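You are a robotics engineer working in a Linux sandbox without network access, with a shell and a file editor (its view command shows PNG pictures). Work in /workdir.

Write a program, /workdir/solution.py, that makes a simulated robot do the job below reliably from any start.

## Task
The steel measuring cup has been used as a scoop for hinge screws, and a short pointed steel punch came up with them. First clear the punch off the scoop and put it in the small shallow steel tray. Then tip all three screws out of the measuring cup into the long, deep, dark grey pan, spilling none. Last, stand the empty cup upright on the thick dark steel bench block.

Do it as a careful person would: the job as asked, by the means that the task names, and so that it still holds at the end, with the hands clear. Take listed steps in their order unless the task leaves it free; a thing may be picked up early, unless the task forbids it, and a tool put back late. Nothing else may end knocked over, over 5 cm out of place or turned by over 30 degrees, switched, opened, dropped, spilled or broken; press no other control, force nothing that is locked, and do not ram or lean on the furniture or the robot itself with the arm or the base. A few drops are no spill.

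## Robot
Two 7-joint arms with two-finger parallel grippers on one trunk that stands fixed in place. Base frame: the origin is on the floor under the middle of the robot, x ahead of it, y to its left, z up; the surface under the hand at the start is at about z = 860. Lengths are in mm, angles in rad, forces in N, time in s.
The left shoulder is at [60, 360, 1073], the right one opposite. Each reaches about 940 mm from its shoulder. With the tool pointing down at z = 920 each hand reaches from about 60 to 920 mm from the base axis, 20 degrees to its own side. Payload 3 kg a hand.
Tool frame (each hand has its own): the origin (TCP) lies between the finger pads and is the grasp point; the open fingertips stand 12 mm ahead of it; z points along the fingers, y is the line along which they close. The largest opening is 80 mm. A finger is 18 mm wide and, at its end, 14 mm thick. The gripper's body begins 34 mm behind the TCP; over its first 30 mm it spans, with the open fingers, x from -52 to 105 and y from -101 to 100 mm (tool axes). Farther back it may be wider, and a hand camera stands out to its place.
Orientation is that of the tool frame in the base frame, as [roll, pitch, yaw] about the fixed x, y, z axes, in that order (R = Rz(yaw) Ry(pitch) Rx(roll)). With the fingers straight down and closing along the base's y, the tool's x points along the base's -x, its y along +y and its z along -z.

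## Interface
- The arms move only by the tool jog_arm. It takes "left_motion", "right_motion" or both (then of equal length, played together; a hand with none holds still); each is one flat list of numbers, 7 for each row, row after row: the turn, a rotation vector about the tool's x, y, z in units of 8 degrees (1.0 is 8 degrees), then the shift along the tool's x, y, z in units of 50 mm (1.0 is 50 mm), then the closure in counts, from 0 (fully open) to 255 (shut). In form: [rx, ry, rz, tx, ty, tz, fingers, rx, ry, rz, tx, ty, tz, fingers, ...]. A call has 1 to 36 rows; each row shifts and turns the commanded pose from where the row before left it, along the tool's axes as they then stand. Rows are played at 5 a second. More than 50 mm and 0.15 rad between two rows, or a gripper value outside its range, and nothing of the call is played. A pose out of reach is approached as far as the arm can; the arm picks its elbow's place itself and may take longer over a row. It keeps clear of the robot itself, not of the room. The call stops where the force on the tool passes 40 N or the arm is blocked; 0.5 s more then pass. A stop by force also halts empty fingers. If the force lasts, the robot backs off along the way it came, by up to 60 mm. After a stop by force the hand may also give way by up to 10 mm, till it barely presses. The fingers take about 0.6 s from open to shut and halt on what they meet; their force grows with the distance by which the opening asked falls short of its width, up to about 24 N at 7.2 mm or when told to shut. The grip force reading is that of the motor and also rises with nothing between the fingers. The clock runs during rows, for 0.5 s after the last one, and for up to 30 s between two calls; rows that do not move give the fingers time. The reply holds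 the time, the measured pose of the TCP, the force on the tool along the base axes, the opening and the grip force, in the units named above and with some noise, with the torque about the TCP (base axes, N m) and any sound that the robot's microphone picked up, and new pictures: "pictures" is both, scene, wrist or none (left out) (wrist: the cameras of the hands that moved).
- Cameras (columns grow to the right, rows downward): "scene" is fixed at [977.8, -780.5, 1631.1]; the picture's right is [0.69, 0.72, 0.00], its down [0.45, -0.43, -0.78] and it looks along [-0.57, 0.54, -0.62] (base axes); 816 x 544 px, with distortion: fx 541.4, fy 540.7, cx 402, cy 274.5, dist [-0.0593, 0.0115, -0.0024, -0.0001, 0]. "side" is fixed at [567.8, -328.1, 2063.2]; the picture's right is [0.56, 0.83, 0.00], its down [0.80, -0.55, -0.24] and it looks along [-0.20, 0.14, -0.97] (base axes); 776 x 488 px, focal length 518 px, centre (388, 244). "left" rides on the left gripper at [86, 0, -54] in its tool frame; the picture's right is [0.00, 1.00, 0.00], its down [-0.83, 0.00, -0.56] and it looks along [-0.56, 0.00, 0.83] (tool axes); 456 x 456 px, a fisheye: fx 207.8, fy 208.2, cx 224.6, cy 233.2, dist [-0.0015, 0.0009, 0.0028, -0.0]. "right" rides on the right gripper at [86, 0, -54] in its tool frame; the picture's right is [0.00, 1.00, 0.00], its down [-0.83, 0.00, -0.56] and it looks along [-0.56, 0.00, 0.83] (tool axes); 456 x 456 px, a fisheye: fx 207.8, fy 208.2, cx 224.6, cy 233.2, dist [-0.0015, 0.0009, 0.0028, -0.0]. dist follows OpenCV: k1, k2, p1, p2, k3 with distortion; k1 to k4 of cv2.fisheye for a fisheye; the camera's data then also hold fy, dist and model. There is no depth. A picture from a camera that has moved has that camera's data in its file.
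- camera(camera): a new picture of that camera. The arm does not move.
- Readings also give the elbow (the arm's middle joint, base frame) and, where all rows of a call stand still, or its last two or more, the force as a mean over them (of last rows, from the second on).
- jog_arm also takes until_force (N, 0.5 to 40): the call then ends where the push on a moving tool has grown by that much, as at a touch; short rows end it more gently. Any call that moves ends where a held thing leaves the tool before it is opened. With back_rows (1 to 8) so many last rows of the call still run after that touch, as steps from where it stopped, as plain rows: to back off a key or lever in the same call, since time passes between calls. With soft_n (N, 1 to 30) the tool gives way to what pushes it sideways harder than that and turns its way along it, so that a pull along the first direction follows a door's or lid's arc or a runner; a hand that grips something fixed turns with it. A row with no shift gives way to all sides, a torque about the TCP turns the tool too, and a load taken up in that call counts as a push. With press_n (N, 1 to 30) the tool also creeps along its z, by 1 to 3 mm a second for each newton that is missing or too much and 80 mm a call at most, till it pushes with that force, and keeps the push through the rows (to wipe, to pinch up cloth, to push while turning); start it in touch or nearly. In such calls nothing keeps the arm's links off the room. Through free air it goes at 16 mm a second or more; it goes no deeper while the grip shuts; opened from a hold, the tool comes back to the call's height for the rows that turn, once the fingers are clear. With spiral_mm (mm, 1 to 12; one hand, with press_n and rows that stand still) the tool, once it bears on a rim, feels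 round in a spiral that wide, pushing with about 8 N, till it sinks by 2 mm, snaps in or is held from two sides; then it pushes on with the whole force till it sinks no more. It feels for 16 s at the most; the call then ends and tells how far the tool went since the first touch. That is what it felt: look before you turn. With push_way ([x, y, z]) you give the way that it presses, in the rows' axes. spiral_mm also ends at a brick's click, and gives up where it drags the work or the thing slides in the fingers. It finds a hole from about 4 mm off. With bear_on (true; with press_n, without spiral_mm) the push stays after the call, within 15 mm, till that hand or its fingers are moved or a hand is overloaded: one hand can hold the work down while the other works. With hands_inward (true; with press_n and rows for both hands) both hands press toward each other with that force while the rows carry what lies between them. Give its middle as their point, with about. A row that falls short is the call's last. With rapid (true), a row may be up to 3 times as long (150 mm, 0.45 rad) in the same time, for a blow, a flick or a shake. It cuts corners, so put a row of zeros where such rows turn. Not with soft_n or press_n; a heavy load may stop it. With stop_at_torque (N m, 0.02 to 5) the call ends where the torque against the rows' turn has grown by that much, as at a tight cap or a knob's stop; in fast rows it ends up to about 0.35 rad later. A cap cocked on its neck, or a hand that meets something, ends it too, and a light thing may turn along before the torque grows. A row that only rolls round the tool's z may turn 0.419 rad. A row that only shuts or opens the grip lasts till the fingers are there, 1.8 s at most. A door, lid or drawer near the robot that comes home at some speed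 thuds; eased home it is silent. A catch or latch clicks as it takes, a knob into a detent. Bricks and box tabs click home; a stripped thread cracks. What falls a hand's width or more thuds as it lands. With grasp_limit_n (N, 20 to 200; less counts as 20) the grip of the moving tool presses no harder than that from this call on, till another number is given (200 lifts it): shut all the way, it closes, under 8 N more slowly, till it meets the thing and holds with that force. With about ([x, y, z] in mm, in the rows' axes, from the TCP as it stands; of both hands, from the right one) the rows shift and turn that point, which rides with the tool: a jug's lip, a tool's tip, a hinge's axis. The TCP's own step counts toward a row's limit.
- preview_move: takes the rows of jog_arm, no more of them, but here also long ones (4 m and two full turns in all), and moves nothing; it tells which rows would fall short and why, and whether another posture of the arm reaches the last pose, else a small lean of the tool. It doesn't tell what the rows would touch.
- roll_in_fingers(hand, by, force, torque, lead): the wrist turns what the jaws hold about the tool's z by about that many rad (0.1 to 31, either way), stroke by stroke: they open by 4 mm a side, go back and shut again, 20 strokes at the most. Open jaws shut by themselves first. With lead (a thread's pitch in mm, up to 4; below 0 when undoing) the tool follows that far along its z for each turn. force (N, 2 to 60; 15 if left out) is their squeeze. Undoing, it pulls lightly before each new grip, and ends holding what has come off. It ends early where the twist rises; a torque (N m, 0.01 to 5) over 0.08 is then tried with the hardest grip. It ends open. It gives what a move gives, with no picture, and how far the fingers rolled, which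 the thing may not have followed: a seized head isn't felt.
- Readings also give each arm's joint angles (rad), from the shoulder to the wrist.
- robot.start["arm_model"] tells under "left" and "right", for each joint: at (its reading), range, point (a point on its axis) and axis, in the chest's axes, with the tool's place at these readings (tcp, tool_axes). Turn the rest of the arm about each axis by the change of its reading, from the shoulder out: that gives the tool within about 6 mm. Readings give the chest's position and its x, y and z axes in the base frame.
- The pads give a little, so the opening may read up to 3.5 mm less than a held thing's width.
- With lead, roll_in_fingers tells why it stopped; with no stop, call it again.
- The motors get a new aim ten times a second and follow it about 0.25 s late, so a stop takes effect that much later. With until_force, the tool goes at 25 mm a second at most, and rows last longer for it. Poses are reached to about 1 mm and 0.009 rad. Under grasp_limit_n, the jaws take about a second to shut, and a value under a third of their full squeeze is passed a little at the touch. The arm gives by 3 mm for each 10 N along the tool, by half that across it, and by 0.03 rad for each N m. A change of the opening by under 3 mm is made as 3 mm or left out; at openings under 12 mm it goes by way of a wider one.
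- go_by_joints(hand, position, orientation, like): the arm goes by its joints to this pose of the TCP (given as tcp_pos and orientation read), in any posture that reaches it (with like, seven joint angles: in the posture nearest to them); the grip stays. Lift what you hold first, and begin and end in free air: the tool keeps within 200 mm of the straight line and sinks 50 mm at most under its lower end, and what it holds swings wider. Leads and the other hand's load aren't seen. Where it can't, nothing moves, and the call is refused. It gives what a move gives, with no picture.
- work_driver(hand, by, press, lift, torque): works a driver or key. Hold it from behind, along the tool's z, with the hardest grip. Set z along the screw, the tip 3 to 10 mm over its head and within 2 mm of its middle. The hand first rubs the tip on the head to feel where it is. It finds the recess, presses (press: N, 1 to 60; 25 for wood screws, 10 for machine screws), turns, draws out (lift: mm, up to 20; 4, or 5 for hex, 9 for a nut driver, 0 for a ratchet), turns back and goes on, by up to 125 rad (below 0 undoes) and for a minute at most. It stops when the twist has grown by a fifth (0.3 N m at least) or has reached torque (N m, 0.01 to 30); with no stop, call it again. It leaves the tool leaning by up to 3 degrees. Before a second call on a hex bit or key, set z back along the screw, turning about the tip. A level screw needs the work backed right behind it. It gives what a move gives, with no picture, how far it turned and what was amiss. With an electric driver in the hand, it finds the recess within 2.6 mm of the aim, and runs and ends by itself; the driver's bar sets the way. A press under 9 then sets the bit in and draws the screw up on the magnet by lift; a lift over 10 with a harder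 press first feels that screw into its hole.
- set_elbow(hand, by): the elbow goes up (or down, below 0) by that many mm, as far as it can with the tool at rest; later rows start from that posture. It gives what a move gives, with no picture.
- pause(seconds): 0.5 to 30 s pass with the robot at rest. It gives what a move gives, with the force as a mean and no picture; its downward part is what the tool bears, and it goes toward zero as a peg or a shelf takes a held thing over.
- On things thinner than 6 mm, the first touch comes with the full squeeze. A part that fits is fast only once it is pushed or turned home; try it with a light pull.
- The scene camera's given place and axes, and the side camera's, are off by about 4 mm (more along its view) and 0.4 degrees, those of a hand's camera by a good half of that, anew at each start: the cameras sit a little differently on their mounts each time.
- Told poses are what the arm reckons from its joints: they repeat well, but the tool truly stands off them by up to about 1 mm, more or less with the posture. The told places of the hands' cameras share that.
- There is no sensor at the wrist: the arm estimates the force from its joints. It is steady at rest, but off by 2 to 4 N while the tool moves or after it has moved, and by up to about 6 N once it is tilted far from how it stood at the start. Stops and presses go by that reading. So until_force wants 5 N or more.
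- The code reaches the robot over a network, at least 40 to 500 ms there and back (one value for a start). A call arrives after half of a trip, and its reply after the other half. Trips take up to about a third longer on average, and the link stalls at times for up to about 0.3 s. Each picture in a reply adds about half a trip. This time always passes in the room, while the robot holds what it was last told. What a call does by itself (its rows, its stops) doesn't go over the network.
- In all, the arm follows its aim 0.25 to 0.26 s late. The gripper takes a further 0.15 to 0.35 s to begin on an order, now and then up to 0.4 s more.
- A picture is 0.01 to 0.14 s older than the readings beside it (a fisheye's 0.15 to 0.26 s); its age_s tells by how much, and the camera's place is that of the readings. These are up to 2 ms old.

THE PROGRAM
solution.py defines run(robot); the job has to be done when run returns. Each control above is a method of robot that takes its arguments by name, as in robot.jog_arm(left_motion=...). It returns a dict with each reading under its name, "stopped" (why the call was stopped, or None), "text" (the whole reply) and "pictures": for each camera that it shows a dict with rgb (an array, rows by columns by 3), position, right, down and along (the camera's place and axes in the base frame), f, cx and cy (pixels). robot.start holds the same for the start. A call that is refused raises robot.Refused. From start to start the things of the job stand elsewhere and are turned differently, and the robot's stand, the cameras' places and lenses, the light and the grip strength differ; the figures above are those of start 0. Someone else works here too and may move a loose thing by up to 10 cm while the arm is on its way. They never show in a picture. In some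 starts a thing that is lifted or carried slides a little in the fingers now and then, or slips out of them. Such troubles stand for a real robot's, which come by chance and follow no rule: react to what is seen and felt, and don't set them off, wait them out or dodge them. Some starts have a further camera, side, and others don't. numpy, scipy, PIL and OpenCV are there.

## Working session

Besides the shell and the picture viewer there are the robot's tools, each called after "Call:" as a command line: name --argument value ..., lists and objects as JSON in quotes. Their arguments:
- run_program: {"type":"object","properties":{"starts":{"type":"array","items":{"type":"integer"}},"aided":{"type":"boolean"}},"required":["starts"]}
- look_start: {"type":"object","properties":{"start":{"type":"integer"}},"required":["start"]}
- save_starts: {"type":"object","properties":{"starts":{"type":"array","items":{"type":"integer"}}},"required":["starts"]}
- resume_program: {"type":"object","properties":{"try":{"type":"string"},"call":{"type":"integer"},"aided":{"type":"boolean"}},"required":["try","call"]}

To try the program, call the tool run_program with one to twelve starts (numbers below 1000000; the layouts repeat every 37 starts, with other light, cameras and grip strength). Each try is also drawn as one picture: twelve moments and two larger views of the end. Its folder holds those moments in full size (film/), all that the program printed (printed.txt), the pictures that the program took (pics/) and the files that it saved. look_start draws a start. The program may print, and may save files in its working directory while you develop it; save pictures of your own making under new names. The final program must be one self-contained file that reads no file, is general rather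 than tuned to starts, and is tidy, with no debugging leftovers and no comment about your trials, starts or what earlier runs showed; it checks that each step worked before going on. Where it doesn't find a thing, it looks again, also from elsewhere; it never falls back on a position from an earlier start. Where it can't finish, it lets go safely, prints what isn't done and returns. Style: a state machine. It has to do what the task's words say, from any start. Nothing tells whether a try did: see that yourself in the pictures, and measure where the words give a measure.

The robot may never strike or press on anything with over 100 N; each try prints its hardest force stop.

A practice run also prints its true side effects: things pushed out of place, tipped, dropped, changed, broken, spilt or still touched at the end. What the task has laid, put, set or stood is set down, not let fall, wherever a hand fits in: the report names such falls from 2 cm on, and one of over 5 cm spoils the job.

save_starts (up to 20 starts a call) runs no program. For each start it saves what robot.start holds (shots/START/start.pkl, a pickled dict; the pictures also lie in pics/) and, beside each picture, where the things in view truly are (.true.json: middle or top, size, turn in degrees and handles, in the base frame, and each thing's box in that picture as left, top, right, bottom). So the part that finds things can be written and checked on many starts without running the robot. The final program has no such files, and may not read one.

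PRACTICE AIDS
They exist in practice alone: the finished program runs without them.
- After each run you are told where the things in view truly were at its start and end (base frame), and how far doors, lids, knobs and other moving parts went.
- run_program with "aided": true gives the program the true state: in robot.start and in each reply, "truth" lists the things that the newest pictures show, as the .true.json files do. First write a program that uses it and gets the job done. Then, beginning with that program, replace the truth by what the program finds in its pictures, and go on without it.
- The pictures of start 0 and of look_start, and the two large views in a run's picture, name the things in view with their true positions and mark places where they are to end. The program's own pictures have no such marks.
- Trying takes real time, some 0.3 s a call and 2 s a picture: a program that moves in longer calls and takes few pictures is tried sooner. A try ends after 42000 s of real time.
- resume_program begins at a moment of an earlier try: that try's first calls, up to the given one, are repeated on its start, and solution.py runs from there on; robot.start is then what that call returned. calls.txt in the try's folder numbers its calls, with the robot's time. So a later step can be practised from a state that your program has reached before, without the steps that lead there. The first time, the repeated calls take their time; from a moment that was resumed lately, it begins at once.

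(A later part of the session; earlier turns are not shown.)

View /tmp/a.png

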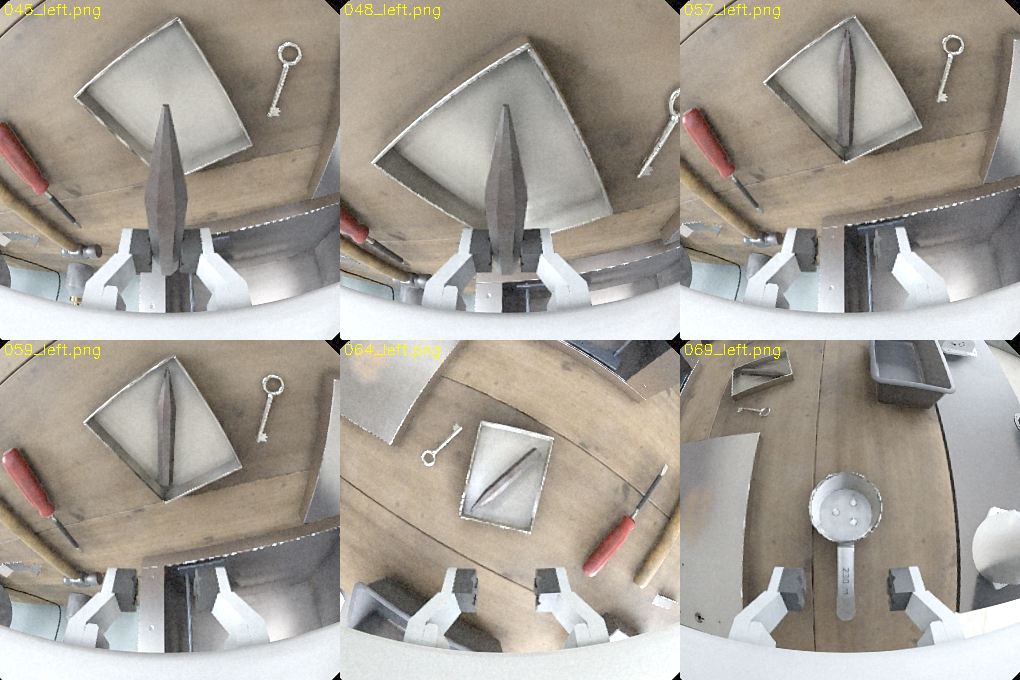

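Call:
run_program --starts '[1036,1037,1038,1039,1040,1041,1042,1043,1044,1045,1046,1047]'

```text
start 1036: the program ran to its end; ended at 163 s after 96 calls; force stops 0; side effects: none; picture: runs/025_start1036/film.png
truly, at the start (base frame, mm): centre punch middle [452.0, 249.0, 918.0], turned -91.0 degrees; screw tray middle [701.0, -41.0, 869.0], turned -100.0 degrees; measuring cup middle [450.0, 292.0, 886.0], turned 90.0 degrees; degreasing pan middle [415.0, -12.0, 895.0], turned -114.0 degrees; hinge screw middle [440.0, 262.0, 870.0], turned -90.0 degrees; steel bench block middle [429.0, -535.0, 885.0], turned 43.0 degrees; locker box door stop middle [833.0, 208.0, 985.0], turned to 40.0 degrees (shut -45.0, open 60.0); left fixing tab middle [922.0, 170.0, 1125.0], turned to 50.0 degrees (shut 0.0, open 60.0); locker box door panel middle [685.0, 276.0, 870.0], turned -92.0 degrees; right fixing tab middle [922.0, -60.0, 1125.0], turned to 50.0 degrees (shut 0.0, open 60.0); screwdriver middle [657.0, -206.0, 872.0], turned -10.0 degrees; spare locker key middle [610.0, 65.0, 862.0], turned -20.0 degrees; locker box hinge middle [834.0, -55.0, 985.0], turned to 0.0 degrees (shut 0.0, open 95.0); steel offcut middle [575.0, -397.0, 866.0], turned -85.0 degrees; ball-peen hammer middle [724.0, -296.0, 873.0], turned -2.0 degrees
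truly, at the end (base frame, mm): centre punch middle [705.0, -39.0, 869.0], turned -44.0 degrees; screw tray middle [701.0, -41.0, 869.0], turned -100.0 degrees; measuring cup middle [410.0, -498.0, 936.0], turned 105.0 degrees; degreasing pan middle [415.0, -12.0, 895.0], turned -114.0 degrees; hinge screw middle [419.0, 13.0, 867.0], turned 12.0 degrees; hinge screw middle [427.0, 60.0, 868.0], turned -159.0 degrees; hinge screw middle [411.0, 10.0, 867.0], turned -154.0 degrees; steel bench block middle [429.0, -535.0, 885.0], turned 43.0 degrees; vice jaw middle [299.0, -850.0, 930.0], slid to 0.0 (shut 0.0, open 80.0); vice screw bar middle [225.0, -850.0, 906.0], turned to 0.0 degrees (shut 0.0, open 200.0)
truly, parts that move: locker box door stop turns from -45 (shut) to 60 (open) degrees: 40 at the start, 40 to 40 on the way, 40 at the end; left fixing tab turns from 0 (shut) to 60 (open) degrees: 50 at the start, 50 to 50 on the way, 50 at the end; right fixing tab turns from 0 (shut) to 60 (open) degrees: 50 at the start, 50 to 50 on the way, 50 at the end; locker box hinge turns from 0 (shut) to 95 (open) degrees: 0 at the start, 0 to 0 on the way, 0 at the end; vice jaw slides from 0 (shut) to 80 (open) mm: 0 at the start, 0 to 0 on the way, 0 at the end; vice screw bar turns from 0 (shut) to 200 (open) degrees: 0 at the start, 0 to 0 on the way, 0 at the end; bent end of the strip turns from 0 (shut) to 60 (open) degrees: 35 at the start, 35 to 35 on the way, 35 at the end
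The job is done.

start 1037: the program ran to its end; ended at 154 s after 93 calls; force stops 0; side effects: none; picture: runs/025_start1037/film.png
truly, at the start (base frame, mm): centre punch middle [452.0, 249.0, 918.0], turned -91.0 degrees; screw tray middle [649.0, -41.0, 869.0], turned -134.0 degrees; measuring cup middle [450.0, 292.0, 886.0], turned 90.0 degrees; degreasing pan middle [408.0, -32.0, 895.0], turned -53.0 degrees; steel bench block middle [414.0, -360.0, 885.0], turned 27.0 degrees; locker box door stop middle [833.0, 208.0, 985.0], turned to 40.0 degrees (shut -45.0, open 60.0); locker box door panel middle [685.0, 276.0, 870.0], turned -92.0 degrees; left fixing tab middle [922.0, 170.0, 1125.0], turned to 50.0 degrees (shut 0.0, open 60.0); sanding block middle [670.0, 550.0, 875.0], turned -5.0 degrees; right fixing tab middle [922.0, -60.0, 1125.0], turned to 50.0 degrees (shut 0.0, open 60.0); screwdriver middle [657.0, -206.0, 872.0], turned -10.0 degrees
truly, at the end (base frame, mm): centre punch middle [654.0, -44.0, 869.0], turned -79.0 degrees; screw tray middle [649.0, -41.0, 869.0], turned -134.0 degrees; measuring cup middle [383.0, -333.0, 936.0], turned 135.0 degrees; degreasing pan middle [408.0, -32.0, 895.0], turned -53.0 degrees; hinge screw middle [365.0, 44.0, 868.0], turned 164.0 degrees; hinge screw middle [372.0, 66.0, 867.0], turned 3.0 degrees; hinge screw middle [387.0, 52.0, 868.0], turned -8.0 degrees; steel bench block middle [414.0, -360.0, 885.0], turned 27.0 degrees; vice jaw middle [299.0, -850.0, 930.0], slid to 0.0 (shut 0.0, open 80.0); vice screw bar middle [225.0, -850.0, 906.0], turned to 0.0 degrees (shut 0.0, open 200.0)
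truly, parts that move: locker box door stop turns from -45 (shut) to 60 (open) degrees: 40 at the start, 40 to 40 on the way, 40 at the end; left fixing tab turns from 0 (shut) to 60 (open) degrees: 50 at the start, 50 to 50 on the way, 50 at the end; right fixing tab turns from 0 (shut) to 60 (open) degrees: 50 at the start, 50 to 50 on the way, 50 at the end; locker box hinge turns from 0 (shut) to 95 (open) degrees: 0 at the start, 0 to 0 on the way, 0 at the end; vice jaw slides from 0 (shut) to 80 (open) mm: 0 at the start, 0 to 0 on the way, 0 at the end; vice screw bar turns from 0 (shut) to 200 (open) degrees: 0 at the start, 0 to 0 on the way, 0 at the end; left bench drawer slides from 0 (shut) to 320 (open) mm: 0 at the start, 0 to 0 on the way, 0 at the end; middle bench drawer slides from 0 (shut) to 320 (open) mm: 0 at the start, 0 to 0 on the way, 0 at the end
The job is done.

start 1038: the program ran to its end; ended at 173 s after 93 calls; force stops 0; side effects: none; picture: runs/025_start1038/film.png
truly, at the start (base frame, mm): centre punch middle [551.0, 399.0, 918.0], turned -91.0 degrees; screw tray middle [751.0, 51.0, 869.0], turned -16.0 degrees; measuring cup middle [550.0, 442.0, 886.0], turned 90.0 degrees; degreasing pan middle [543.0, 143.0, 895.0], turned -110.0 degrees; hinge screw middle [540.0, 412.0, 870.0], turned -90.0 degrees; hinge screw middle [562.0, 400.0, 870.0], turned -90.0 degrees; steel bench block middle [528.0, -390.0, 885.0], turned 64.0 degrees; screwdriver middle [757.0, -56.0, 872.0], turned -10.0 degrees; steel offcut middle [675.0, -247.0, 866.0], turned -85.0 degrees; spare locker key middle [710.0, 215.0, 862.0], turned -20.0 degrees
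truly, at the end (base frame, mm): centre punch middle [755.0, 51.0, 869.0], turned -72.0 degrees; screw tray middle [751.0, 51.0, 869.0], turned -16.0 degrees; measuring cup middle [484.0, -381.0, 936.0], turned 165.0 degrees; degreasing pan middle [543.0, 143.0, 895.0], turned -110.0 degrees; hinge screw middle [563.0, 166.0, 868.0], turned 64.0 degrees; hinge screw middle [553.0, 243.0, 868.0], turned -75.0 degrees; hinge screw middle [579.0, 183.0, 868.0], turned -172.0 degrees; steel bench block middle [528.0, -390.0, 885.0], turned 64.0 degrees; vice jaw middle [400.0, -700.0, 930.0], slid to 0.0 (shut 0.0, open 80.0); vice screw bar middle [325.0, -700.0, 906.0], turned to 0.0 degrees (shut 0.0, open 200.0)
truly, parts that move: vice jaw slides from 0 (shut) to 80 (open) mm: 0 at the start, 0 to 0 on the way, 0 at the end; vice screw bar turns from 0 (shut) to 200 (open) degrees: 0 at the start, 0 to 0 on the way, 0 at the end; locker box door stop turns from -45 (shut) to 60 (open) degrees: 40 at the start, 40 to 40 on the way, 40 at the end; left fixing tab turns from 0 (shut) to 60 (open) degrees: 50 at the start, 50 to 50 on the way, 50 at the end; locker box hinge turns from 0 (shut) to 95 (open) degrees: 0 at the start, 0 to 0 on the way, 0 at the end; right fixing tab turns from 0 (shut) to 60 (open) degrees: 50 at the start, 50 to 50 on the way, 50 at the end; bent end of the strip turns from 0 (shut) to 60 (open) degrees: 35 at the start, 35 to 35 on the way, 35 at the end
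The job is done.

start 1039: the program ran to its end; ended at 162 s after 96 calls; force stops 0; side effects: none; picture: runs/025_start1039/film.png
truly, at the start (base frame, mm): centre punch middle [651.0, 299.0, 918.0], turned -91.0 degrees; screw tray middle [860.0, -38.0, 869.0], turned 9.0 degrees; measuring cup middle [650.0, 342.0, 886.0], turned 90.0 degrees; degreasing pan middle [596.0, -47.0, 895.0], turned -50.0 degrees; hinge screw middle [640.0, 312.0, 870.0], turned -90.0 degrees; steel bench block middle [620.0, -294.0, 885.0], turned -129.0 degrees; steel offcut middle [775.0, -347.0, 866.0], turned -85.0 degrees
truly, at the end (base frame, mm): centre punch middle [862.0, -37.0, 869.0], turned -114.0 degrees; screw tray middle [860.0, -38.0, 869.0], turned 9.0 degrees; measuring cup middle [573.0, -299.0, 936.0], turned 180.0 degrees; degreasing pan middle [596.0, -47.0, 895.0], turned -50.0 degrees; hinge screw middle [579.0, -26.0, 870.0], turned 32.0 degrees; hinge screw middle [562.0, -8.0, 868.0], turned 0.0 degrees; hinge screw middle [561.0, 51.0, 867.0], turned 25.0 degrees; steel bench block middle [620.0, -294.0, 885.0], turned -129.0 degrees; vice screw bar middle [425.0, -800.0, 906.0], turned to 0.0 degrees (shut 0.0, open 200.0); vice jaw middle [500.0, -800.0, 930.0], slid to 0.0 (shut 0.0, open 80.0)
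truly, parts that move: vice screw bar turns from 0 (shut) to 200 (open) degrees: 0 at the start, 0 to 0 on the way, 0 at the end; vice jaw slides from 0 (shut) to 80 (open) mm: 0 at the start, 0 to 0 on the way, 0 at the end; left bench drawer slides from 0 (shut) to 320 (open) mm: 0 at the start, 0 to 0 on the way, 0 at the end; locker box door stop turns from -45 (shut) to 60 (open) degrees: 40 at the start, 40 to 40 on the way, 40 at the end; left fixing tab turns from 0 (shut) to 60 (open) degrees: 50 at the start, 50 to 50 on the way, 50 at the end; middle bench drawer slides from 0 (shut) to 320 (open) mm: 0 at the start, 0 to 0 on the way, 0 at the end; locker box hinge turns from 0 (shut) to 95 (open) degrees: 0 at the start, 0 to 0 on the way, 0 at the end; locker box door lock barrel turns from 0 (shut) to 360 (open) degrees: -0 at the start, -0 to -0 on the way, -0 at the end
The job is done.

start 1040: the program ran to its end; ended at 163 s after 95 calls; force stops 0; side effects: none; picture: runs/025_start1040/film.png
truly, at the start (base frame, mm): centre punch middle [402.0, 249.0, 918.0], turned -91.0 degrees; screw tray middle [682.0, -38.0, 869.0], turned 166.0 degrees; measuring cup middle [400.0, 292.0, 886.0], turned 90.0 degrees; degreasing pan middle [333.0, -18.0, 895.0], turned 49.0 degrees; hinge screw middle [390.0, 262.0, 870.0], turned -90.0 degrees; steel bench block middle [347.0, -388.0, 885.0], turned 129.0 degrees; locker box door stop middle [783.0, 208.0, 985.0], turned to 40.0 degrees (shut -45.0, open 60.0); left fixing tab middle [872.0, 170.0, 1125.0], turned to 50.0 degrees (shut 0.0, open 60.0); locker box door panel middle [635.0, 276.0, 870.0], turned -92.0 degrees; screwdriver middle [607.0, -206.0, 872.0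], turned -10.0 degrees; locker box hinge middle [784.0, -55.0, 985.0], turned to 0.0 degrees (shut 0.0, open 95.0); right fixing tab middle [872.0, -60.0, 1125.0], turned to 50.0 degrees (shut 0.0, open 60.0); sanding block middle [620.0, 550.0, 875.0], turned -5.0 degrees; steel offcut middle [525.0, -397.0, 866.0], turned -85.0 degrees; spare locker key middle [560.0, 65.0, 862.0], turned -20.0 degrees; ball-peen hammer middle [674.0, -296.0, 873.0], turned -2.0 degrees
truly, at the end (base frame, mm): centre punch middle [686.0, -33.0, 869.0], turned -69.0 degrees; screw tray middle [682.0, -38.0, 869.0], turned 166.0 degrees; measuring cup middle [339.0, -350.0, 936.0], turned 106.0 degrees; degreasing pan middle [333.0, -18.0, 895.0], turned 49.0 degrees; hinge screw middle [404.0, 39.0, 870.0], turned 50.0 degrees; hinge screw middle [419.0, 37.0, 870.0], turned -99.0 degrees; hinge screw middle [366.0, 2.0, 868.0], turned -74.0 degrees; steel bench block middle [347.0, -388.0, 885.0], turned 129.0 degrees; vice jaw middle [249.0, -850.0, 930.0], slid to 0.0 (shut 0.0, open 80.0); vice screw bar middle [175.0, -850.0, 906.0], turned to 0.0 degrees (shut 0.0, open 200.0)
truly, parts that move: locker box door stop turns from -45 (shut) to 60 (open) degrees: 40 at the start, 40 to 40 on the way, 40 at the end; left fixing tab turns from 0 (shut) to 60 (open) degrees: 50 at the start, 50 to 50 on the way, 50 at the end; locker box hinge turns from 0 (shut) to 95 (open) degrees: 0 at the start, 0 to 0 on the way, 0 at the end; right fixing tab turns from 0 (shut) to 60 (open) degrees: 50 at the start, 50 to 50 on the way, 50 at the end; bent end of the strip turns from 0 (shut) to 60 (open) degrees: 35 at the start, 35 to 35 on the way, 35 at the end; bench grinder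 wheels turns from 0 (shut) to 180 (open) degrees: 0 at the start, 0 to 0 on the way, 0 at the end; vice jaw slides from 0 (shut) to 80 (open) mm: 0 at the start, 0 to 0 on the way, 0 at the end; vice screw bar turns from 0 (shut) to 200 (open) degrees: 0 at the start, 0 to 0 on the way, 0 at the end
The job is done.

start 1041: the program ran to its end; ended at 183 s after 93 calls; force stops 0; side effects: none; picture: runs/025_start1041/film.png
truly, at the start (base frame, mm): centre punch middle [452.0, 299.0, 918.0], turned -91.0 degrees; screw tray middle [596.0, 27.0, 869.0], turned -14.0 degrees; measuring cup middle [450.0, 342.0, 886.0], turned 90.0 degrees; degreasing pan middle [364.0, 35.0, 895.0], turned -100.0 degrees; steel bench block middle [451.0, -307.0, 885.0], turned -136.0 degrees; screwdriver middle [657.0, -156.0, 872.0], turned -10.0 degrees
truly, at the end (base frame, mm): centre punch middle [601.0, 27.0, 869.0], turned -70.0 degrees; screw tray middle [596.0, 27.0, 869.0], turned -14.0 degrees; measuring cup middle [413.0, -284.0, 936.0], turned 150.0 degrees; degreasing pan middle [364.0, 35.0, 895.0], turned -100.0 degrees; hinge screw middle [382.0, 120.0, 868.0], turned -137.0 degrees; hinge screw middle [372.0, 14.0, 868.0], turned -172.0 degrees; hinge screw middle [370.0, 78.0, 868.0], turned 87.0 degrees; steel bench block middle [451.0, -307.0, 885.0], turned -136.0 degrees; vice jaw middle [299.0, -800.0, 930.0], slid to 0.0 (shut 0.0, open 80.0); vice screw bar middle [225.0, -800.0, 906.0], turned to 0.0 degrees (shut 0.0, open 200.0)
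truly, parts that move: locker box door stop turns from -45 (shut) to 60 (open) degrees: 40 at the start, 40 to 40 on the way, 40 at the end; left fixing tab turns from 0 (shut) to 60 (open) degrees: 50 at the start, 50 to 50 on the way, 50 at the end; bench grinder wheels turns from 0 (shut) to 180 (open) degrees: 0 at the start, 0 to 0 on the way, 0 at the end; vice jaw slides from 0 (shut) to 80 (open) mm: 0 at the start, 0 to 0 on the way, 0 at the end; vice screw bar turns from 0 (shut) to 200 (open) degrees: 0 at the start, 0 to 0 on the way, 0 at the end; left bench drawer slides from 0 (shut) to 320 (open) mm: 0 at the start, 0 to 0 on the way, 0 at the end; middle bench drawer slides from 0 (shut) to 320 (open) mm: 0 at the start, 0 to 0 on the way, 0 at the end; locker box hinge turns from 0 (shut) to 95 (open) degrees: 0 at the start, 0 to 0 on the way, 0 at the end
The job is done.

start 1042: the program ran to its end; ended at 164 s after 96 calls; force stops 0; side effects: none; picture: runs/025_start1042/film.png
truly, at the start (base frame, mm): centre punch middle [401.0, 199.0, 918.0], turned -91.0 degrees; screw tray middle [407.0, -109.0, 869.0], turned -167.0 degrees; measuring cup middle [400.0, 242.0, 886.0], turned 90.0 degrees; degreasing pan middle [364.0, 55.0, 895.0], turned -170.0 degrees; hinge screw middle [390.0, 212.0, 870.0], turned -90.0 degrees; steel bench block middle [402.0, -567.0, 885.0], turned 175.0 degrees; left fixing tab middle [872.0, 120.0, 1125.0], turned to 50.0 degrees (shut 0.0, open 60.0); locker box door stop middle [783.0, 158.0, 985.0], turned to 40.0 degrees (shut -45.0, open 60.0); right fixing tab middle [872.0, -110.0, 1125.0], turned to 50.0 degrees (shut 0.0, open 60.0); screwdriver middle [607.0, -256.0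, 872.0], turned -10.0 degrees; locker box hinge middle [784.0, -105.0, 985.0], turned to 0.0 degrees (shut 0.0, open 95.0); locker box door panel middle [635.0, 226.0, 870.0], turned -92.0 degrees
truly, at the end (base frame, mm): centre punch middle [412.0, -102.0, 869.0], turned -43.0 degrees; screw tray middle [407.0, -109.0, 869.0], turned -167.0 degrees; measuring cup middle [384.0, -526.0, 936.0], turned 106.0 degrees; degreasing pan middle [364.0, 55.0, 895.0], turned -170.0 degrees; hinge screw middle [365.0, 73.0, 868.0], turned -93.0 degrees; hinge screw middle [415.0, 75.0, 868.0], turned -78.0 degrees; hinge screw middle [447.0, 110.0, 867.0], turned -168.0 degrees; steel bench block middle [402.0, -567.0, 885.0], turned 175.0 degrees; vice jaw middle [250.0, -900.0, 930.0], slid to 0.0 (shut 0.0, open 80.0); vice screw bar middle [175.0, -900.0, 906.0], turned to 0.0 degrees (shut 0.0, open 200.0)
truly, parts that move: left fixing tab turns from 0 (shut) to 60 (open) degrees: 50 at the start, 50 to 50 on the way, 50 at the end; locker box door stop turns from -45 (shut) to 60 (open) degrees: 40 at the start, 40 to 40 on the way, 40 at the end; right fixing tab turns from 0 (shut) to 60 (open) degrees: 50 at the start, 50 to 50 on the way, 50 at the end; locker box hinge turns from 0 (shut) to 95 (open) degrees: 0 at the start, 0 to 0 on the way, 0 at the end; bent end of the strip turns from 0 (shut) to 60 (open) degrees: 35 at the start, 35 to 35 on the way, 35 at the end; vice jaw slides from 0 (shut) to 80 (open) mm: 0 at the start, 0 to 0 on the way, 0 at the end; vice screw bar turns from 0 (shut) to 200 (open) degrees: 0 at the start, 0 to 0 on the way, 0 at the end; locker box door lock barrel turns from 0 (shut) to 360 (open) degrees: -0 at the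 start, -0 to -0 on the way, -0 at the end
The job is done.

start 1043: the program ran to its end; ended at 176 s after 93 calls; force stops 0; side effects: none; picture: runs/025_start1043/film.png
truly, at the start (base frame, mm): centre punch middle [452.0, 249.0, 918.0], turned -91.0 degrees; screw tray middle [702.0, -104.0, 869.0], turned -14.0 degrees; measuring cup middle [450.0, 292.0, 886.0], turned 90.0 degrees; degreasing pan middle [429.0, -27.0, 895.0], turned 26.0 degrees; hinge screw middle [440.0, 262.0, 870.0], turned -90.0 degrees; hinge screw middle [440.0, 238.0, 870.0], turned -90.0 degrees; hinge screw middle [462.0, 250.0, 870.0], turned -90.0 degrees; steel bench block middle [354.0, -365.0, 885.0], turned -104.0 degrees; locker box door stop middle [833.0, 208.0, 985.0], turned to 40.0 degrees (shut -45.0, open 60.0); left fixing tab middle [922.0, 170.0, 1125.0], turned to 50.0 degrees (shut 0.0, open 60.0); right fixing tab middle [922.0, -60.0, 1125.0], turned to 50.0 degrees (shut 0.0, open 60.0); locker box door panel middle [685.0, 276.0, 870.0], turned -92.0 degrees; locker box hinge middle [834.0, -55.0, 985.0], turned to 0.0 degrees (shut 0.0, open 95.0); screwdriver middle [657.0, -206.0, 872.0], turned -10.0 degrees
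truly, at the end (base frame, mm): centre punch middle [708.0, -103.0, 869.0], turned -69.0 degrees; screw tray middle [702.0, -104.0, 869.0], turned -14.0 degrees; measuring cup middle [324.0, -339.0, 936.0], turned 135.0 degrees; degreasing pan middle [429.0, -27.0, 895.0], turned 26.0 degrees; hinge screw middle [446.0, -12.0, 868.0], turned -107.0 degrees; hinge screw middle [492.0, 47.0, 868.0], turned -151.0 degrees; hinge screw middle [486.0, -13.0, 868.0], turned 54.0 degrees; steel bench block middle [354.0, -365.0, 885.0], turned -104.0 degrees; vice jaw middle [299.0, -850.0, 930.0], slid to 0.0 (shut 0.0, open 80.0); vice screw bar middle [225.0, -850.0, 906.0], turned to 0.0 degrees (shut 0.0, open 200.0)
truly, parts that move: locker box door stop turns from -45 (shut) to 60 (open) degrees: 40 at the start, 40 to 40 on the way, 40 at the end; left fixing tab turns from 0 (shut) to 60 (open) degrees: 50 at the start, 50 to 50 on the way, 50 at the end; right fixing tab turns from 0 (shut) to 60 (open) degrees: 50 at the start, 50 to 50 on the way, 50 at the end; locker box hinge turns from 0 (shut) to 95 (open) degrees: 0 at the start, 0 to 0 on the way, 0 at the end; vice jaw slides from 0 (shut) to 80 (open) mm: 0 at the start, 0 to 0 on the way, 0 at the end; vice screw bar turns from 0 (shut) to 200 (open) degrees: 0 at the start, 0 to 0 on the way, 0 at the end; left bench drawer slides from 0 (shut) to 320 (open) mm: 0 at the start, 0 to 0 on the way, 0 at the end; middle bench drawer slides from 0 (shut) to 320 (open) mm: 0 at the start, 0 to 0 on the way, 0 at the end
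The job is done.

start 1044: the program ran to its end; ended at 151 s after 93 calls; force stops 0; side effects: none; picture: runs/025_start1044/film.png
truly, at the start (base frame, mm): centre punch middle [452.0, 299.0, 918.0], turned -91.0 degrees; screw tray middle [657.0, 14.0, 869.0], turned 156.0 degrees; measuring cup middle [450.0, 342.0, 886.0], turned 90.0 degrees; degreasing pan middle [377.0, 40.0, 895.0], turned -95.0 degrees; hinge screw middle [440.0, 312.0, 870.0], turned -90.0 degrees; hinge screw middle [440.0, 288.0, 870.0], turned -90.0 degrees; hinge screw middle [462.0, 300.0, 870.0], turned -90.0 degrees; steel bench block middle [469.0, -228.0, 885.0], turned -95.0 degrees; screwdriver middle [657.0, -156.0, 872.0], turned -10.0 degrees; right fixing tab middle [922.0, -10.0, 1125.0], turned to 50.0 degrees (shut 0.0, open 60.0); locker box hinge middle [834.0, -5.0, 985.0], turned to 0.0 degrees (shut 0.0, open 95.0); locker box door panel middle [686.0, 326.0, 870.0], turned -92.0 degrees; locker box door lock barrel middle [669.0, 457.0, 870.0], turned to -0.0 degrees (shut 0.0, open 360.0); steel offcut middle [575.0, -347.0, 866.0], turned -85.0 degrees
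truly, at the end (base frame, mm): centre punch middle [661.0, 15.0, 869.0], turned -81.0 degrees; screw tray middle [657.0, 14.0, 869.0], turned 156.0 degrees; measuring cup middle [428.0, -248.0, 936.0], turned -150.0 degrees; degreasing pan middle [377.0, 40.0, 895.0], turned -95.0 degrees; hinge screw middle [371.0, 58.0, 870.0], turned 58.0 degrees; hinge screw middle [389.0, 96.0, 868.0], turned -95.0 degrees; hinge screw middle [402.0, 46.0, 868.0], turned 0.0 degrees; steel bench block middle [469.0, -228.0, 885.0], turned -95.0 degrees; vice jaw middle [299.0, -800.0, 930.0], slid to 0.0 (shut 0.0, open 80.0); vice screw bar middle [225.0, -800.0, 906.0], turned to 0.0 degrees (shut 0.0, open 200.0)
truly, parts that move: right fixing tab turns from 0 (shut) to 60 (open) degrees: 50 at the start, 50 to 50 on the way, 50 at the end; locker box hinge turns from 0 (shut) to 95 (open) degrees: 0 at the start, 0 to 0 on the way, 0 at the end; locker box door lock barrel turns from 0 (shut) to 360 (open) degrees: -0 at the start, -0 to -0 on the way, -0 at the end; locker box door stop turns from -45 (shut) to 60 (open) degrees: 40 at the start, 40 to 40 on the way, 40 at the end; left fixing tab turns from 0 (shut) to 60 (open) degrees: 50 at the start, 50 to 50 on the way, 50 at the end; bench grinder wheels turns from 0 (shut) to 180 (open) degrees: 0 at the start, 0 to 0 on the way, 0 at the end; vice jaw slides from 0 (shut) to 80 (open) mm: 0 at the start, 0 to 0 on the way, 0 at the end; vice screw bar turns from 0 (shut) to 200 (open) degrees: 0 at the start, 0 to 0 on the way, 0 at the end
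The job is done.

start 1045: the program ran to its end; ended at 157 s after 95 calls; force stops 0; side effects: none; picture: runs/025_start1045/film.png
truly, at the start (base frame, mm): centre punch middle [401.0, 249.0, 918.0], turned -91.0 degrees; screw tray middle [673.0, -36.0, 869.0], turned -26.0 degrees; measuring cup middle [400.0, 292.0, 886.0], turned 90.0 degrees; degreasing pan middle [340.0, -39.0, 895.0], turned -157.0 degrees; hinge screw middle [390.0, 262.0, 870.0], turned -90.0 degrees; hinge screw middle [412.0, 250.0, 870.0], turned -90.0 degrees; steel bench block middle [402.0, -232.0, 885.0], turned -6.0 degrees; right fixing tab middle [872.0, -60.0, 1125.0], turned to 50.0 degrees (shut 0.0, open 60.0); locker box hinge middle [784.0, -55.0, 985.0], turned to 0.0 degrees (shut 0.0, open 95.0); screwdriver middle [607.0, -206.0, 872.0], turned -10.0 degrees; ball-peen hammer middle [674.0, -296.0, 873.0], turned -2.0 degrees; steel offcut middle [525.0, -397.0, 866.0], turned -85.0 degrees; left fixing tab middle [872.0, 170.0, 1125.0], turned to 50.0 degrees (shut 0.0, open 60.0); steel locker box middle [890.0, 52.0, 987.0], turned -90.0 degrees; steel offcut middle [760.0, -420.0, 866.0], turned -60.0 degrees; locker box door stop middle [783.0, 208.0, 985.0], turned to 40.0 degrees (shut -45.0, open 60.0)
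truly, at the end (base frame, mm): centre punch middle [677.0, -32.0, 869.0], turned -82.0 degrees; screw tray middle [673.0, -36.0, 869.0], turned -26.0 degrees; measuring cup middle [361.0, -223.0, 936.0], turned 165.0 degrees; degreasing pan middle [340.0, -39.0, 895.0], turned -158.0 degrees; hinge screw middle [332.0, -19.0, 868.0], turned 105.0 degrees; hinge screw middle [399.0, 19.0, 867.0], turned 107.0 degrees; hinge screw middle [401.0, 8.0, 867.0], turned -104.0 degrees; steel bench block middle [402.0, -232.0, 885.0], turned -6.0 degrees; vice jaw middle [250.0, -850.0, 930.0], slid to 0.0 (shut 0.0, open 80.0); vice screw bar middle [175.0, -850.0, 906.0], turned to 0.0 degrees (shut 0.0, open 200.0)
truly, parts that move: right fixing tab turns from 0 (shut) to 60 (open) degrees: 50 at the start, 50 to 50 on the way, 50 at the end; locker box hinge turns from 0 (shut) to 95 (open) degrees: 0 at the start, 0 to 0 on the way, 0 at the end; left fixing tab turns from 0 (shut) to 60 (open) degrees: 50 at the start, 50 to 50 on the way, 50 at the end; locker box door stop turns from -45 (shut) to 60 (open) degrees: 40 at the start, 40 to 40 on the way, 40 at the end; bent end of the strip turns from 0 (shut) to 60 (open) degrees: 35 at the start, 35 to 35 on the way, 35 at the end; bench grinder wheels turns from 0 (shut) to 180 (open) degrees: 0 at the start, 0 to 0 on the way, 0 at the end; vice jaw slides from 0 (shut) to 80 (open) mm: 0 at the start, 0 to 0 on the way, 0 at the end; vice screw bar turns from 0 (shut) to 200 (open) degrees: 0 at the start, 0 to 0 on the way, 0 at the end
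The job is done.

start 1046: the program ran to its end; ended at 177 s after 93 calls; force stops 0; side effects: none; picture: runs/025_start1046/film.png
truly, at the start (base frame, mm): centre punch middle [351.0, 299.0, 918.0], turned -91.0 degrees; screw tray middle [567.0, -16.0, 869.0], turned -168.0 degrees; measuring cup middle [350.0, 342.0, 886.0], turned 90.0 degrees; degreasing pan middle [351.0, 107.0, 895.0], turned -82.0 degrees; hinge screw middle [340.0, 312.0, 870.0], turned -90.0 degrees; hinge screw middle [340.0, 288.0, 870.0], turned -90.0 degrees; steel bench block middle [307.0, -303.0, 885.0], turned 63.0 degrees; right fixing tab middle [822.0, -10.0, 1125.0], turned to 50.0 degrees (shut 0.0, open 60.0); locker box hinge middle [734.0, -5.0, 985.0], turned to 0.0 degrees (shut 0.0, open 95.0); left fixing tab middle [822.0, 220.0, 1125.0], turned to 50.0 degrees (shut 0.0, open 60.0); locker box door stop middle [733.0, 258.0, 985.0], turned to 40.0 degrees (shut -45.0, open 60.0); screwdriver middle [557.0, -156.0, 872.0], turned -10.0 degrees; locker box door panel middle [585.0, 326.0, 870.0], turned -92.0 degrees; steel locker box middle [840.0, 102.0, 987.0], turned -90.0 degrees; ball-peen hammer middle [624.0, -246.0, 873.0], turned -2.0 degrees; spare locker key middle [510.0, 115.0, 862.0], turned -20.0 degrees
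truly, at the end (base frame, mm): centre punch middle [561.0, -22.0, 869.0], turned 136.0 degrees; screw tray middle [567.0, -16.0, 869.0], turned -168.0 degrees; measuring cup middle [344.0, -289.0, 936.0], turned 15.0 degrees; degreasing pan middle [351.0, 107.0, 895.0], turned -82.0 degrees; hinge screw middle [357.0, 198.0, 868.0], turned 32.0 degrees; hinge screw middle [353.0, 91.0, 868.0], turned 175.0 degrees; hinge screw middle [369.0, 140.0, 870.0], turned 102.0 degrees; steel bench block middle [307.0, -303.0, 885.0], turned 63.0 degrees; vice jaw middle [200.0, -800.0, 930.0], slid to 0.0 (shut 0.0, open 80.0); vice screw bar middle [125.0, -800.0, 906.0], turned to 0.0 degrees (shut 0.0, open 200.0); locker box door panel middle [585.0, 326.0, 870.0], turned -92.0 degrees; wire brush middle [535.0, -710.0, 880.0], turned -86.0 degrees; locker box door stop middle [733.0, 258.0, 985.0], turned to 40.0 degrees (shut -45.0, open 60.0)
truly, parts that move: right fixing tab turns from 0 (shut) to 60 (open) degrees: 50 at the start, 50 to 50 on the way, 50 at the end; locker box hinge turns from 0 (shut) to 95 (open) degrees: 0 at the start, 0 to 0 on the way, 0 at the end; left fixing tab turns from 0 (shut) to 60 (open) degrees: 50 at the start, 50 to 50 on the way, 50 at the end; locker box door stop turns from -45 (shut) to 60 (open) degrees: 40 at the start, 40 to 40 on the way, 40 at the end; bench grinder wheels turns from 0 (shut) to 180 (open) degrees: 0 at the start, 0 to 0 on the way, 0 at the end; bent end of the strip turns from 0 (shut) to 60 (open) degrees: 35 at the start, 35 to 35 on the way, 35 at the end; vice jaw slides from 0 (shut) to 80 (open) mm: 0 at the start, 0 to 0 on the way, 0 at the end; vice screw bar turns from 0 (shut) to 200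 (open) degrees: 0 at the start, 0 to 0 on the way, 0 at the end
The job is done.

start 1047: the program ran to its end; ended at 153 s after 95 calls; force stops 0; side effects: none; picture: runs/025_start1047/film.png
truly, at the start (base frame, mm): centre punch middle [401.0, 249.0, 918.0], turned -91.0 degrees; screw tray middle [549.0, -78.0, 869.0], turned 170.0 degrees; measuring cup middle [400.0, 292.0, 886.0], turned 90.0 degrees; degreasing pan middle [361.0, -63.0, 895.0], turned -112.0 degrees; steel bench block middle [312.0, -419.0, 885.0], turned -168.0 degrees; left fixing tab middle [872.0, 170.0, 1125.0], turned to 50.0 degrees (shut 0.0, open 60.0); locker box door stop middle [783.0, 208.0, 985.0], turned to 40.0 degrees (shut -45.0, open 60.0); screwdriver middle [607.0, -206.0, 872.0], turned -10.0 degrees; spare locker key middle [560.0, 65.0, 862.0], turned -20.0 degrees; locker box door panel middle [635.0, 276.0, 870.0], turned -92.0 degrees; right fixing tab middle [872.0, -60.0, 1125.0], turned to 50.0 degrees (shut 0.0, open 60.0); locker box hinge middle [784.0, -55.0, 985.0], turned to 0.0 degrees (shut 0.0, open 95.0); steel offcut middle [525.0, -397.0, 866.0], turned -85.0 degrees
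truly, at the end (base frame, mm): centre punch middle [555.0, -76.0, 869.0], turned -66.0 degrees; screw tray middle [549.0, -78.0, 869.0], turned 170.0 degrees; measuring cup middle [300.0, -379.0, 936.0], turned 105.0 degrees; degreasing pan middle [361.0, -63.0, 895.0], turned -113.0 degrees; hinge screw middle [431.0, 7.0, 868.0], turned -158.0 degrees; hinge screw middle [407.0, -1.0, 868.0], turned -121.0 degrees; hinge screw middle [363.0, -15.0, 868.0], turned 114.0 degrees; steel bench block middle [312.0, -419.0, 885.0], turned -168.0 degrees; vice jaw middle [250.0, -850.0, 930.0], slid to 0.0 (shut 0.0, open 80.0); vice screw bar middle [175.0, -850.0, 906.0], turned to 0.0 degrees (shut 0.0, open 200.0)
truly, parts that move: left fixing tab turns from 0 (shut) to 60 (open) degrees: 50 at the start, 50 to 50 on the way, 50 at the end; locker box door stop turns from -45 (shut) to 60 (open) degrees: 40 at the start, 40 to 40 on the way, 40 at the end; right fixing tab turns from 0 (shut) to 60 (open) degrees: 50 at the start, 50 to 50 on the way, 50 at the end; locker box hinge turns from 0 (shut) to 95 (open) degrees: 0 at the start, 0 to 0 on the way, 0 at the end; bent end of the strip turns from 0 (shut) to 60 (open) degrees: 35 at the start, 35 to 35 on the way, 35 at the end; bench grinder wheels turns from 0 (shut) to 180 (open) degrees: 0 at the start, 0 to 0 on the way, 0 at the end; vice jaw slides from 0 (shut) to 80 (open) mm: 0 at the start, 0 to 0 on the way, 0 at the end; vice screw bar turns from 0 (shut) to 200 (open) degrees: 0 at the start, 0 to 0 on the way, 0 at the end
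The job is done.
```

Call:
run_program --starts '[1048]'

```text
start 1048: the program ran to its end; ended at 149 s after 95 calls; force stops 0; side effects: none; picture: runs/026_start1048/film.png
truly, at the start (base frame, mm): centre punch middle [402.0, 249.0, 918.0], turned -91.0 degrees; screw tray middle [535.0, -96.0, 869.0], turned 98.0 degrees; measuring cup middle [400.0, 292.0, 886.0], turned 90.0 degrees; degreasing pan middle [357.0, -24.0, 895.0], turned 70.0 degrees; hinge screw middle [390.0, 262.0, 870.0], turned -90.0 degrees; hinge screw middle [390.0, 238.0, 870.0], turned -90.0 degrees; hinge screw middle [412.0, 250.0, 870.0], turned -90.0 degrees; steel bench block middle [301.0, -387.0, 885.0], turned -73.0 degrees; right fixing tab middle [872.0, -60.0, 1125.0], turned to 50.0 degrees (shut 0.0, open 60.0); screwdriver middle [607.0, -206.0, 872.0], turned -10.0 degrees; steel offcut middle [525.0, -397.0, 866.0], turned -85.0 degrees; locker box hinge middle [784.0, -55.0, 985.0], turned to 0.0 degrees (shut 0.0, open 95.0); left fixing tab middle [872.0, 170.0, 1125.0], turned to 50.0 degrees (shut 0.0, open 60.0); ball-peen hammer middle [674.0, -296.0, 873.0], turned -2.0 degrees; locker box door stop middle [783.0, 208.0, 985.0], turned to 40.0 degrees (shut -45.0, open 60.0); steel offcut middle [760.0, -420.0, 866.0], turned -60.0 degrees
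truly, at the end (base frame, mm): centre punch middle [539.0, -97.0, 869.0], turned -138.0 degrees; screw tray middle [535.0, -96.0, 869.0], turned 98.0 degrees; measuring cup middle [300.0, -347.0, 936.0], turned 90.0 degrees; degreasing pan middle [357.0, -24.0, 895.0], turned 70.0 degrees; hinge screw middle [348.0, 29.0, 868.0], turned -9.0 degrees; hinge screw middle [379.0, -18.0, 868.0], turned 163.0 degrees; hinge screw middle [397.0, -26.0, 868.0], turned -42.0 degrees; steel bench block middle [301.0, -387.0, 885.0], turned -73.0 degrees; vice jaw middle [249.0, -850.0, 930.0], slid to 0.0 (shut 0.0, open 80.0); vice screw bar middle [175.0, -850.0, 906.0], turned to 0.0 degrees (shut 0.0, open 200.0)
truly, parts that move: right fixing tab turns from 0 (shut) to 60 (open) degrees: 50 at the start, 50 to 50 on the way, 50 at the end; locker box hinge turns from 0 (shut) to 95 (open) degrees: 0 at the start, 0 to 0 on the way, 0 at the end; left fixing tab turns from 0 (shut) to 60 (open) degrees: 50 at the start, 50 to 50 on the way, 50 at the end; locker box door stop turns from -45 (shut) to 60 (open) degrees: 40 at the start, 40 to 40 on the way, 40 at the end; bent end of the strip turns from 0 (shut) to 60 (open) degrees: 35 at the start, 35 to 35 on the way, 35 at the end; bench grinder wheels turns from 0 (shut) to 180 (open) degrees: 0 at the start, 0 to 0 on the way, 0 at the end; vice jaw slides from 0 (shut) to 80 (open) mm: 0 at the start, 0 to 0 on the way, 0 at the end; vice screw bar turns from 0 (shut) to 200 (open) degrees: 0 at the start, 0 to 0 on the way, 0 at the end
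The job is done.
```

```bash
cd /workdir && cmp solution.py dev/final_023.py && echo "unchanged since the unaided tries" && grep -n "open(\|pickle\|truth\|SPY\|DEV\|imwrite\|imread" solution.py; grep -n "^import\|^from\|print(" solution.py; grep -n "#" solution.py | cut -c1-150; python - <<'E'
import cv2,glob,numpy as np
ims=[]
for d in sorted(glob.glob('/workdir/runs/02[3456]_start*'),key=lambda d:int(d.split('start')[1])):
    f=sorted(glob.glob(d+'/pics/*.png'))[-1]
    im=cv2.imread(f).astype(float)[85:325,105:345]; im=np.uint8(255*(im/np.percentile(im,97)).clip(0,1)**0.7).copy()
    cv2.putText(im,d.split('start')[1],(3,14),0,0.5,(0,255,255),1); ims.append(im)
while len(ims)%7: ims.append(0*ims[0])
cv2.imwrite('/tmp/a.png',np.vstack([np.hstack(ims[k:k+7]) for k in range(0,len(ims),7)]))
E
```

```text
unchanged since the unaided tries
7:import math
8:from contextlib import suppress
9:from copy import copy
10:from dataclasses import dataclass
11:from enum import Enum, auto
13:import cv2
14:import numpy as np
15:from scipy import ndimage
16:from scipy.spatial.transform import Rotation
718:                print(f"{state.name}: {trouble}")
722:        print("Not done: " + "; ".join(not_done) if not_done else "The job is done.")
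20:# Sizes of the parts, mm.
86:# Balls (x, y, z, radius) that fill out the hand, in the tool frame.
154:# The robot's own post and the two arms' pedestals, as boxes.
356:# The part of the bench that is searched: middle and half sizes.
358:# A thing that is not where it was is looked for this far around.
360:# How far each outline reaches from its middle, with a margin for the wood around it.
362:# The heights above the bench at which an outline can lie; the cup may stand on a panel or on the block.
364:# In an outline's score sharp edges all round count 1; these are added for wood around it and none inside.
366:# The scores of a wholly hidden outline, of one that may be there, and of one that surely is.
368:# Likeness to wood goes by warmth of colour, from -1 for steel to 1 for wood; red paint goes beyond this.
585:# Steps that are put in when they are needed.
588:# The job is given up once the weights of its troubles add up to more than this.
593:# The opening with which a thing is taken and left, and the range of it in a sound grip.
599:# The punch is too long to lie straight in the tray, so it goes along a diagonal.
601:# How far the cup is tipped, degrees, and how high its lip then is over the pan's rim.
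604:# What a held thing hides from the camera, as sets of corners in its own axes.
658:# The cup is pinched by the edges of its handle, with the camera looking into it.
660:# The punch is pinched at its balance point, either way round, the hand leaning along it as reach asks.
663:# A screw is pinched with the very fingertips.
689:# For each step, the state for an empty hand and the state for a full one.
773:    # Planning
791:        # Tall things stand at the back of the bench, so the hand had better stay in front of the work.
840:    # Looking
911:    # Handling
939:    # States
963:            # Tall furniture stands just past the left end of the bench.
974:        # From close by the punch hardly stands out against the cup, so there the hand steers by the cup.
```

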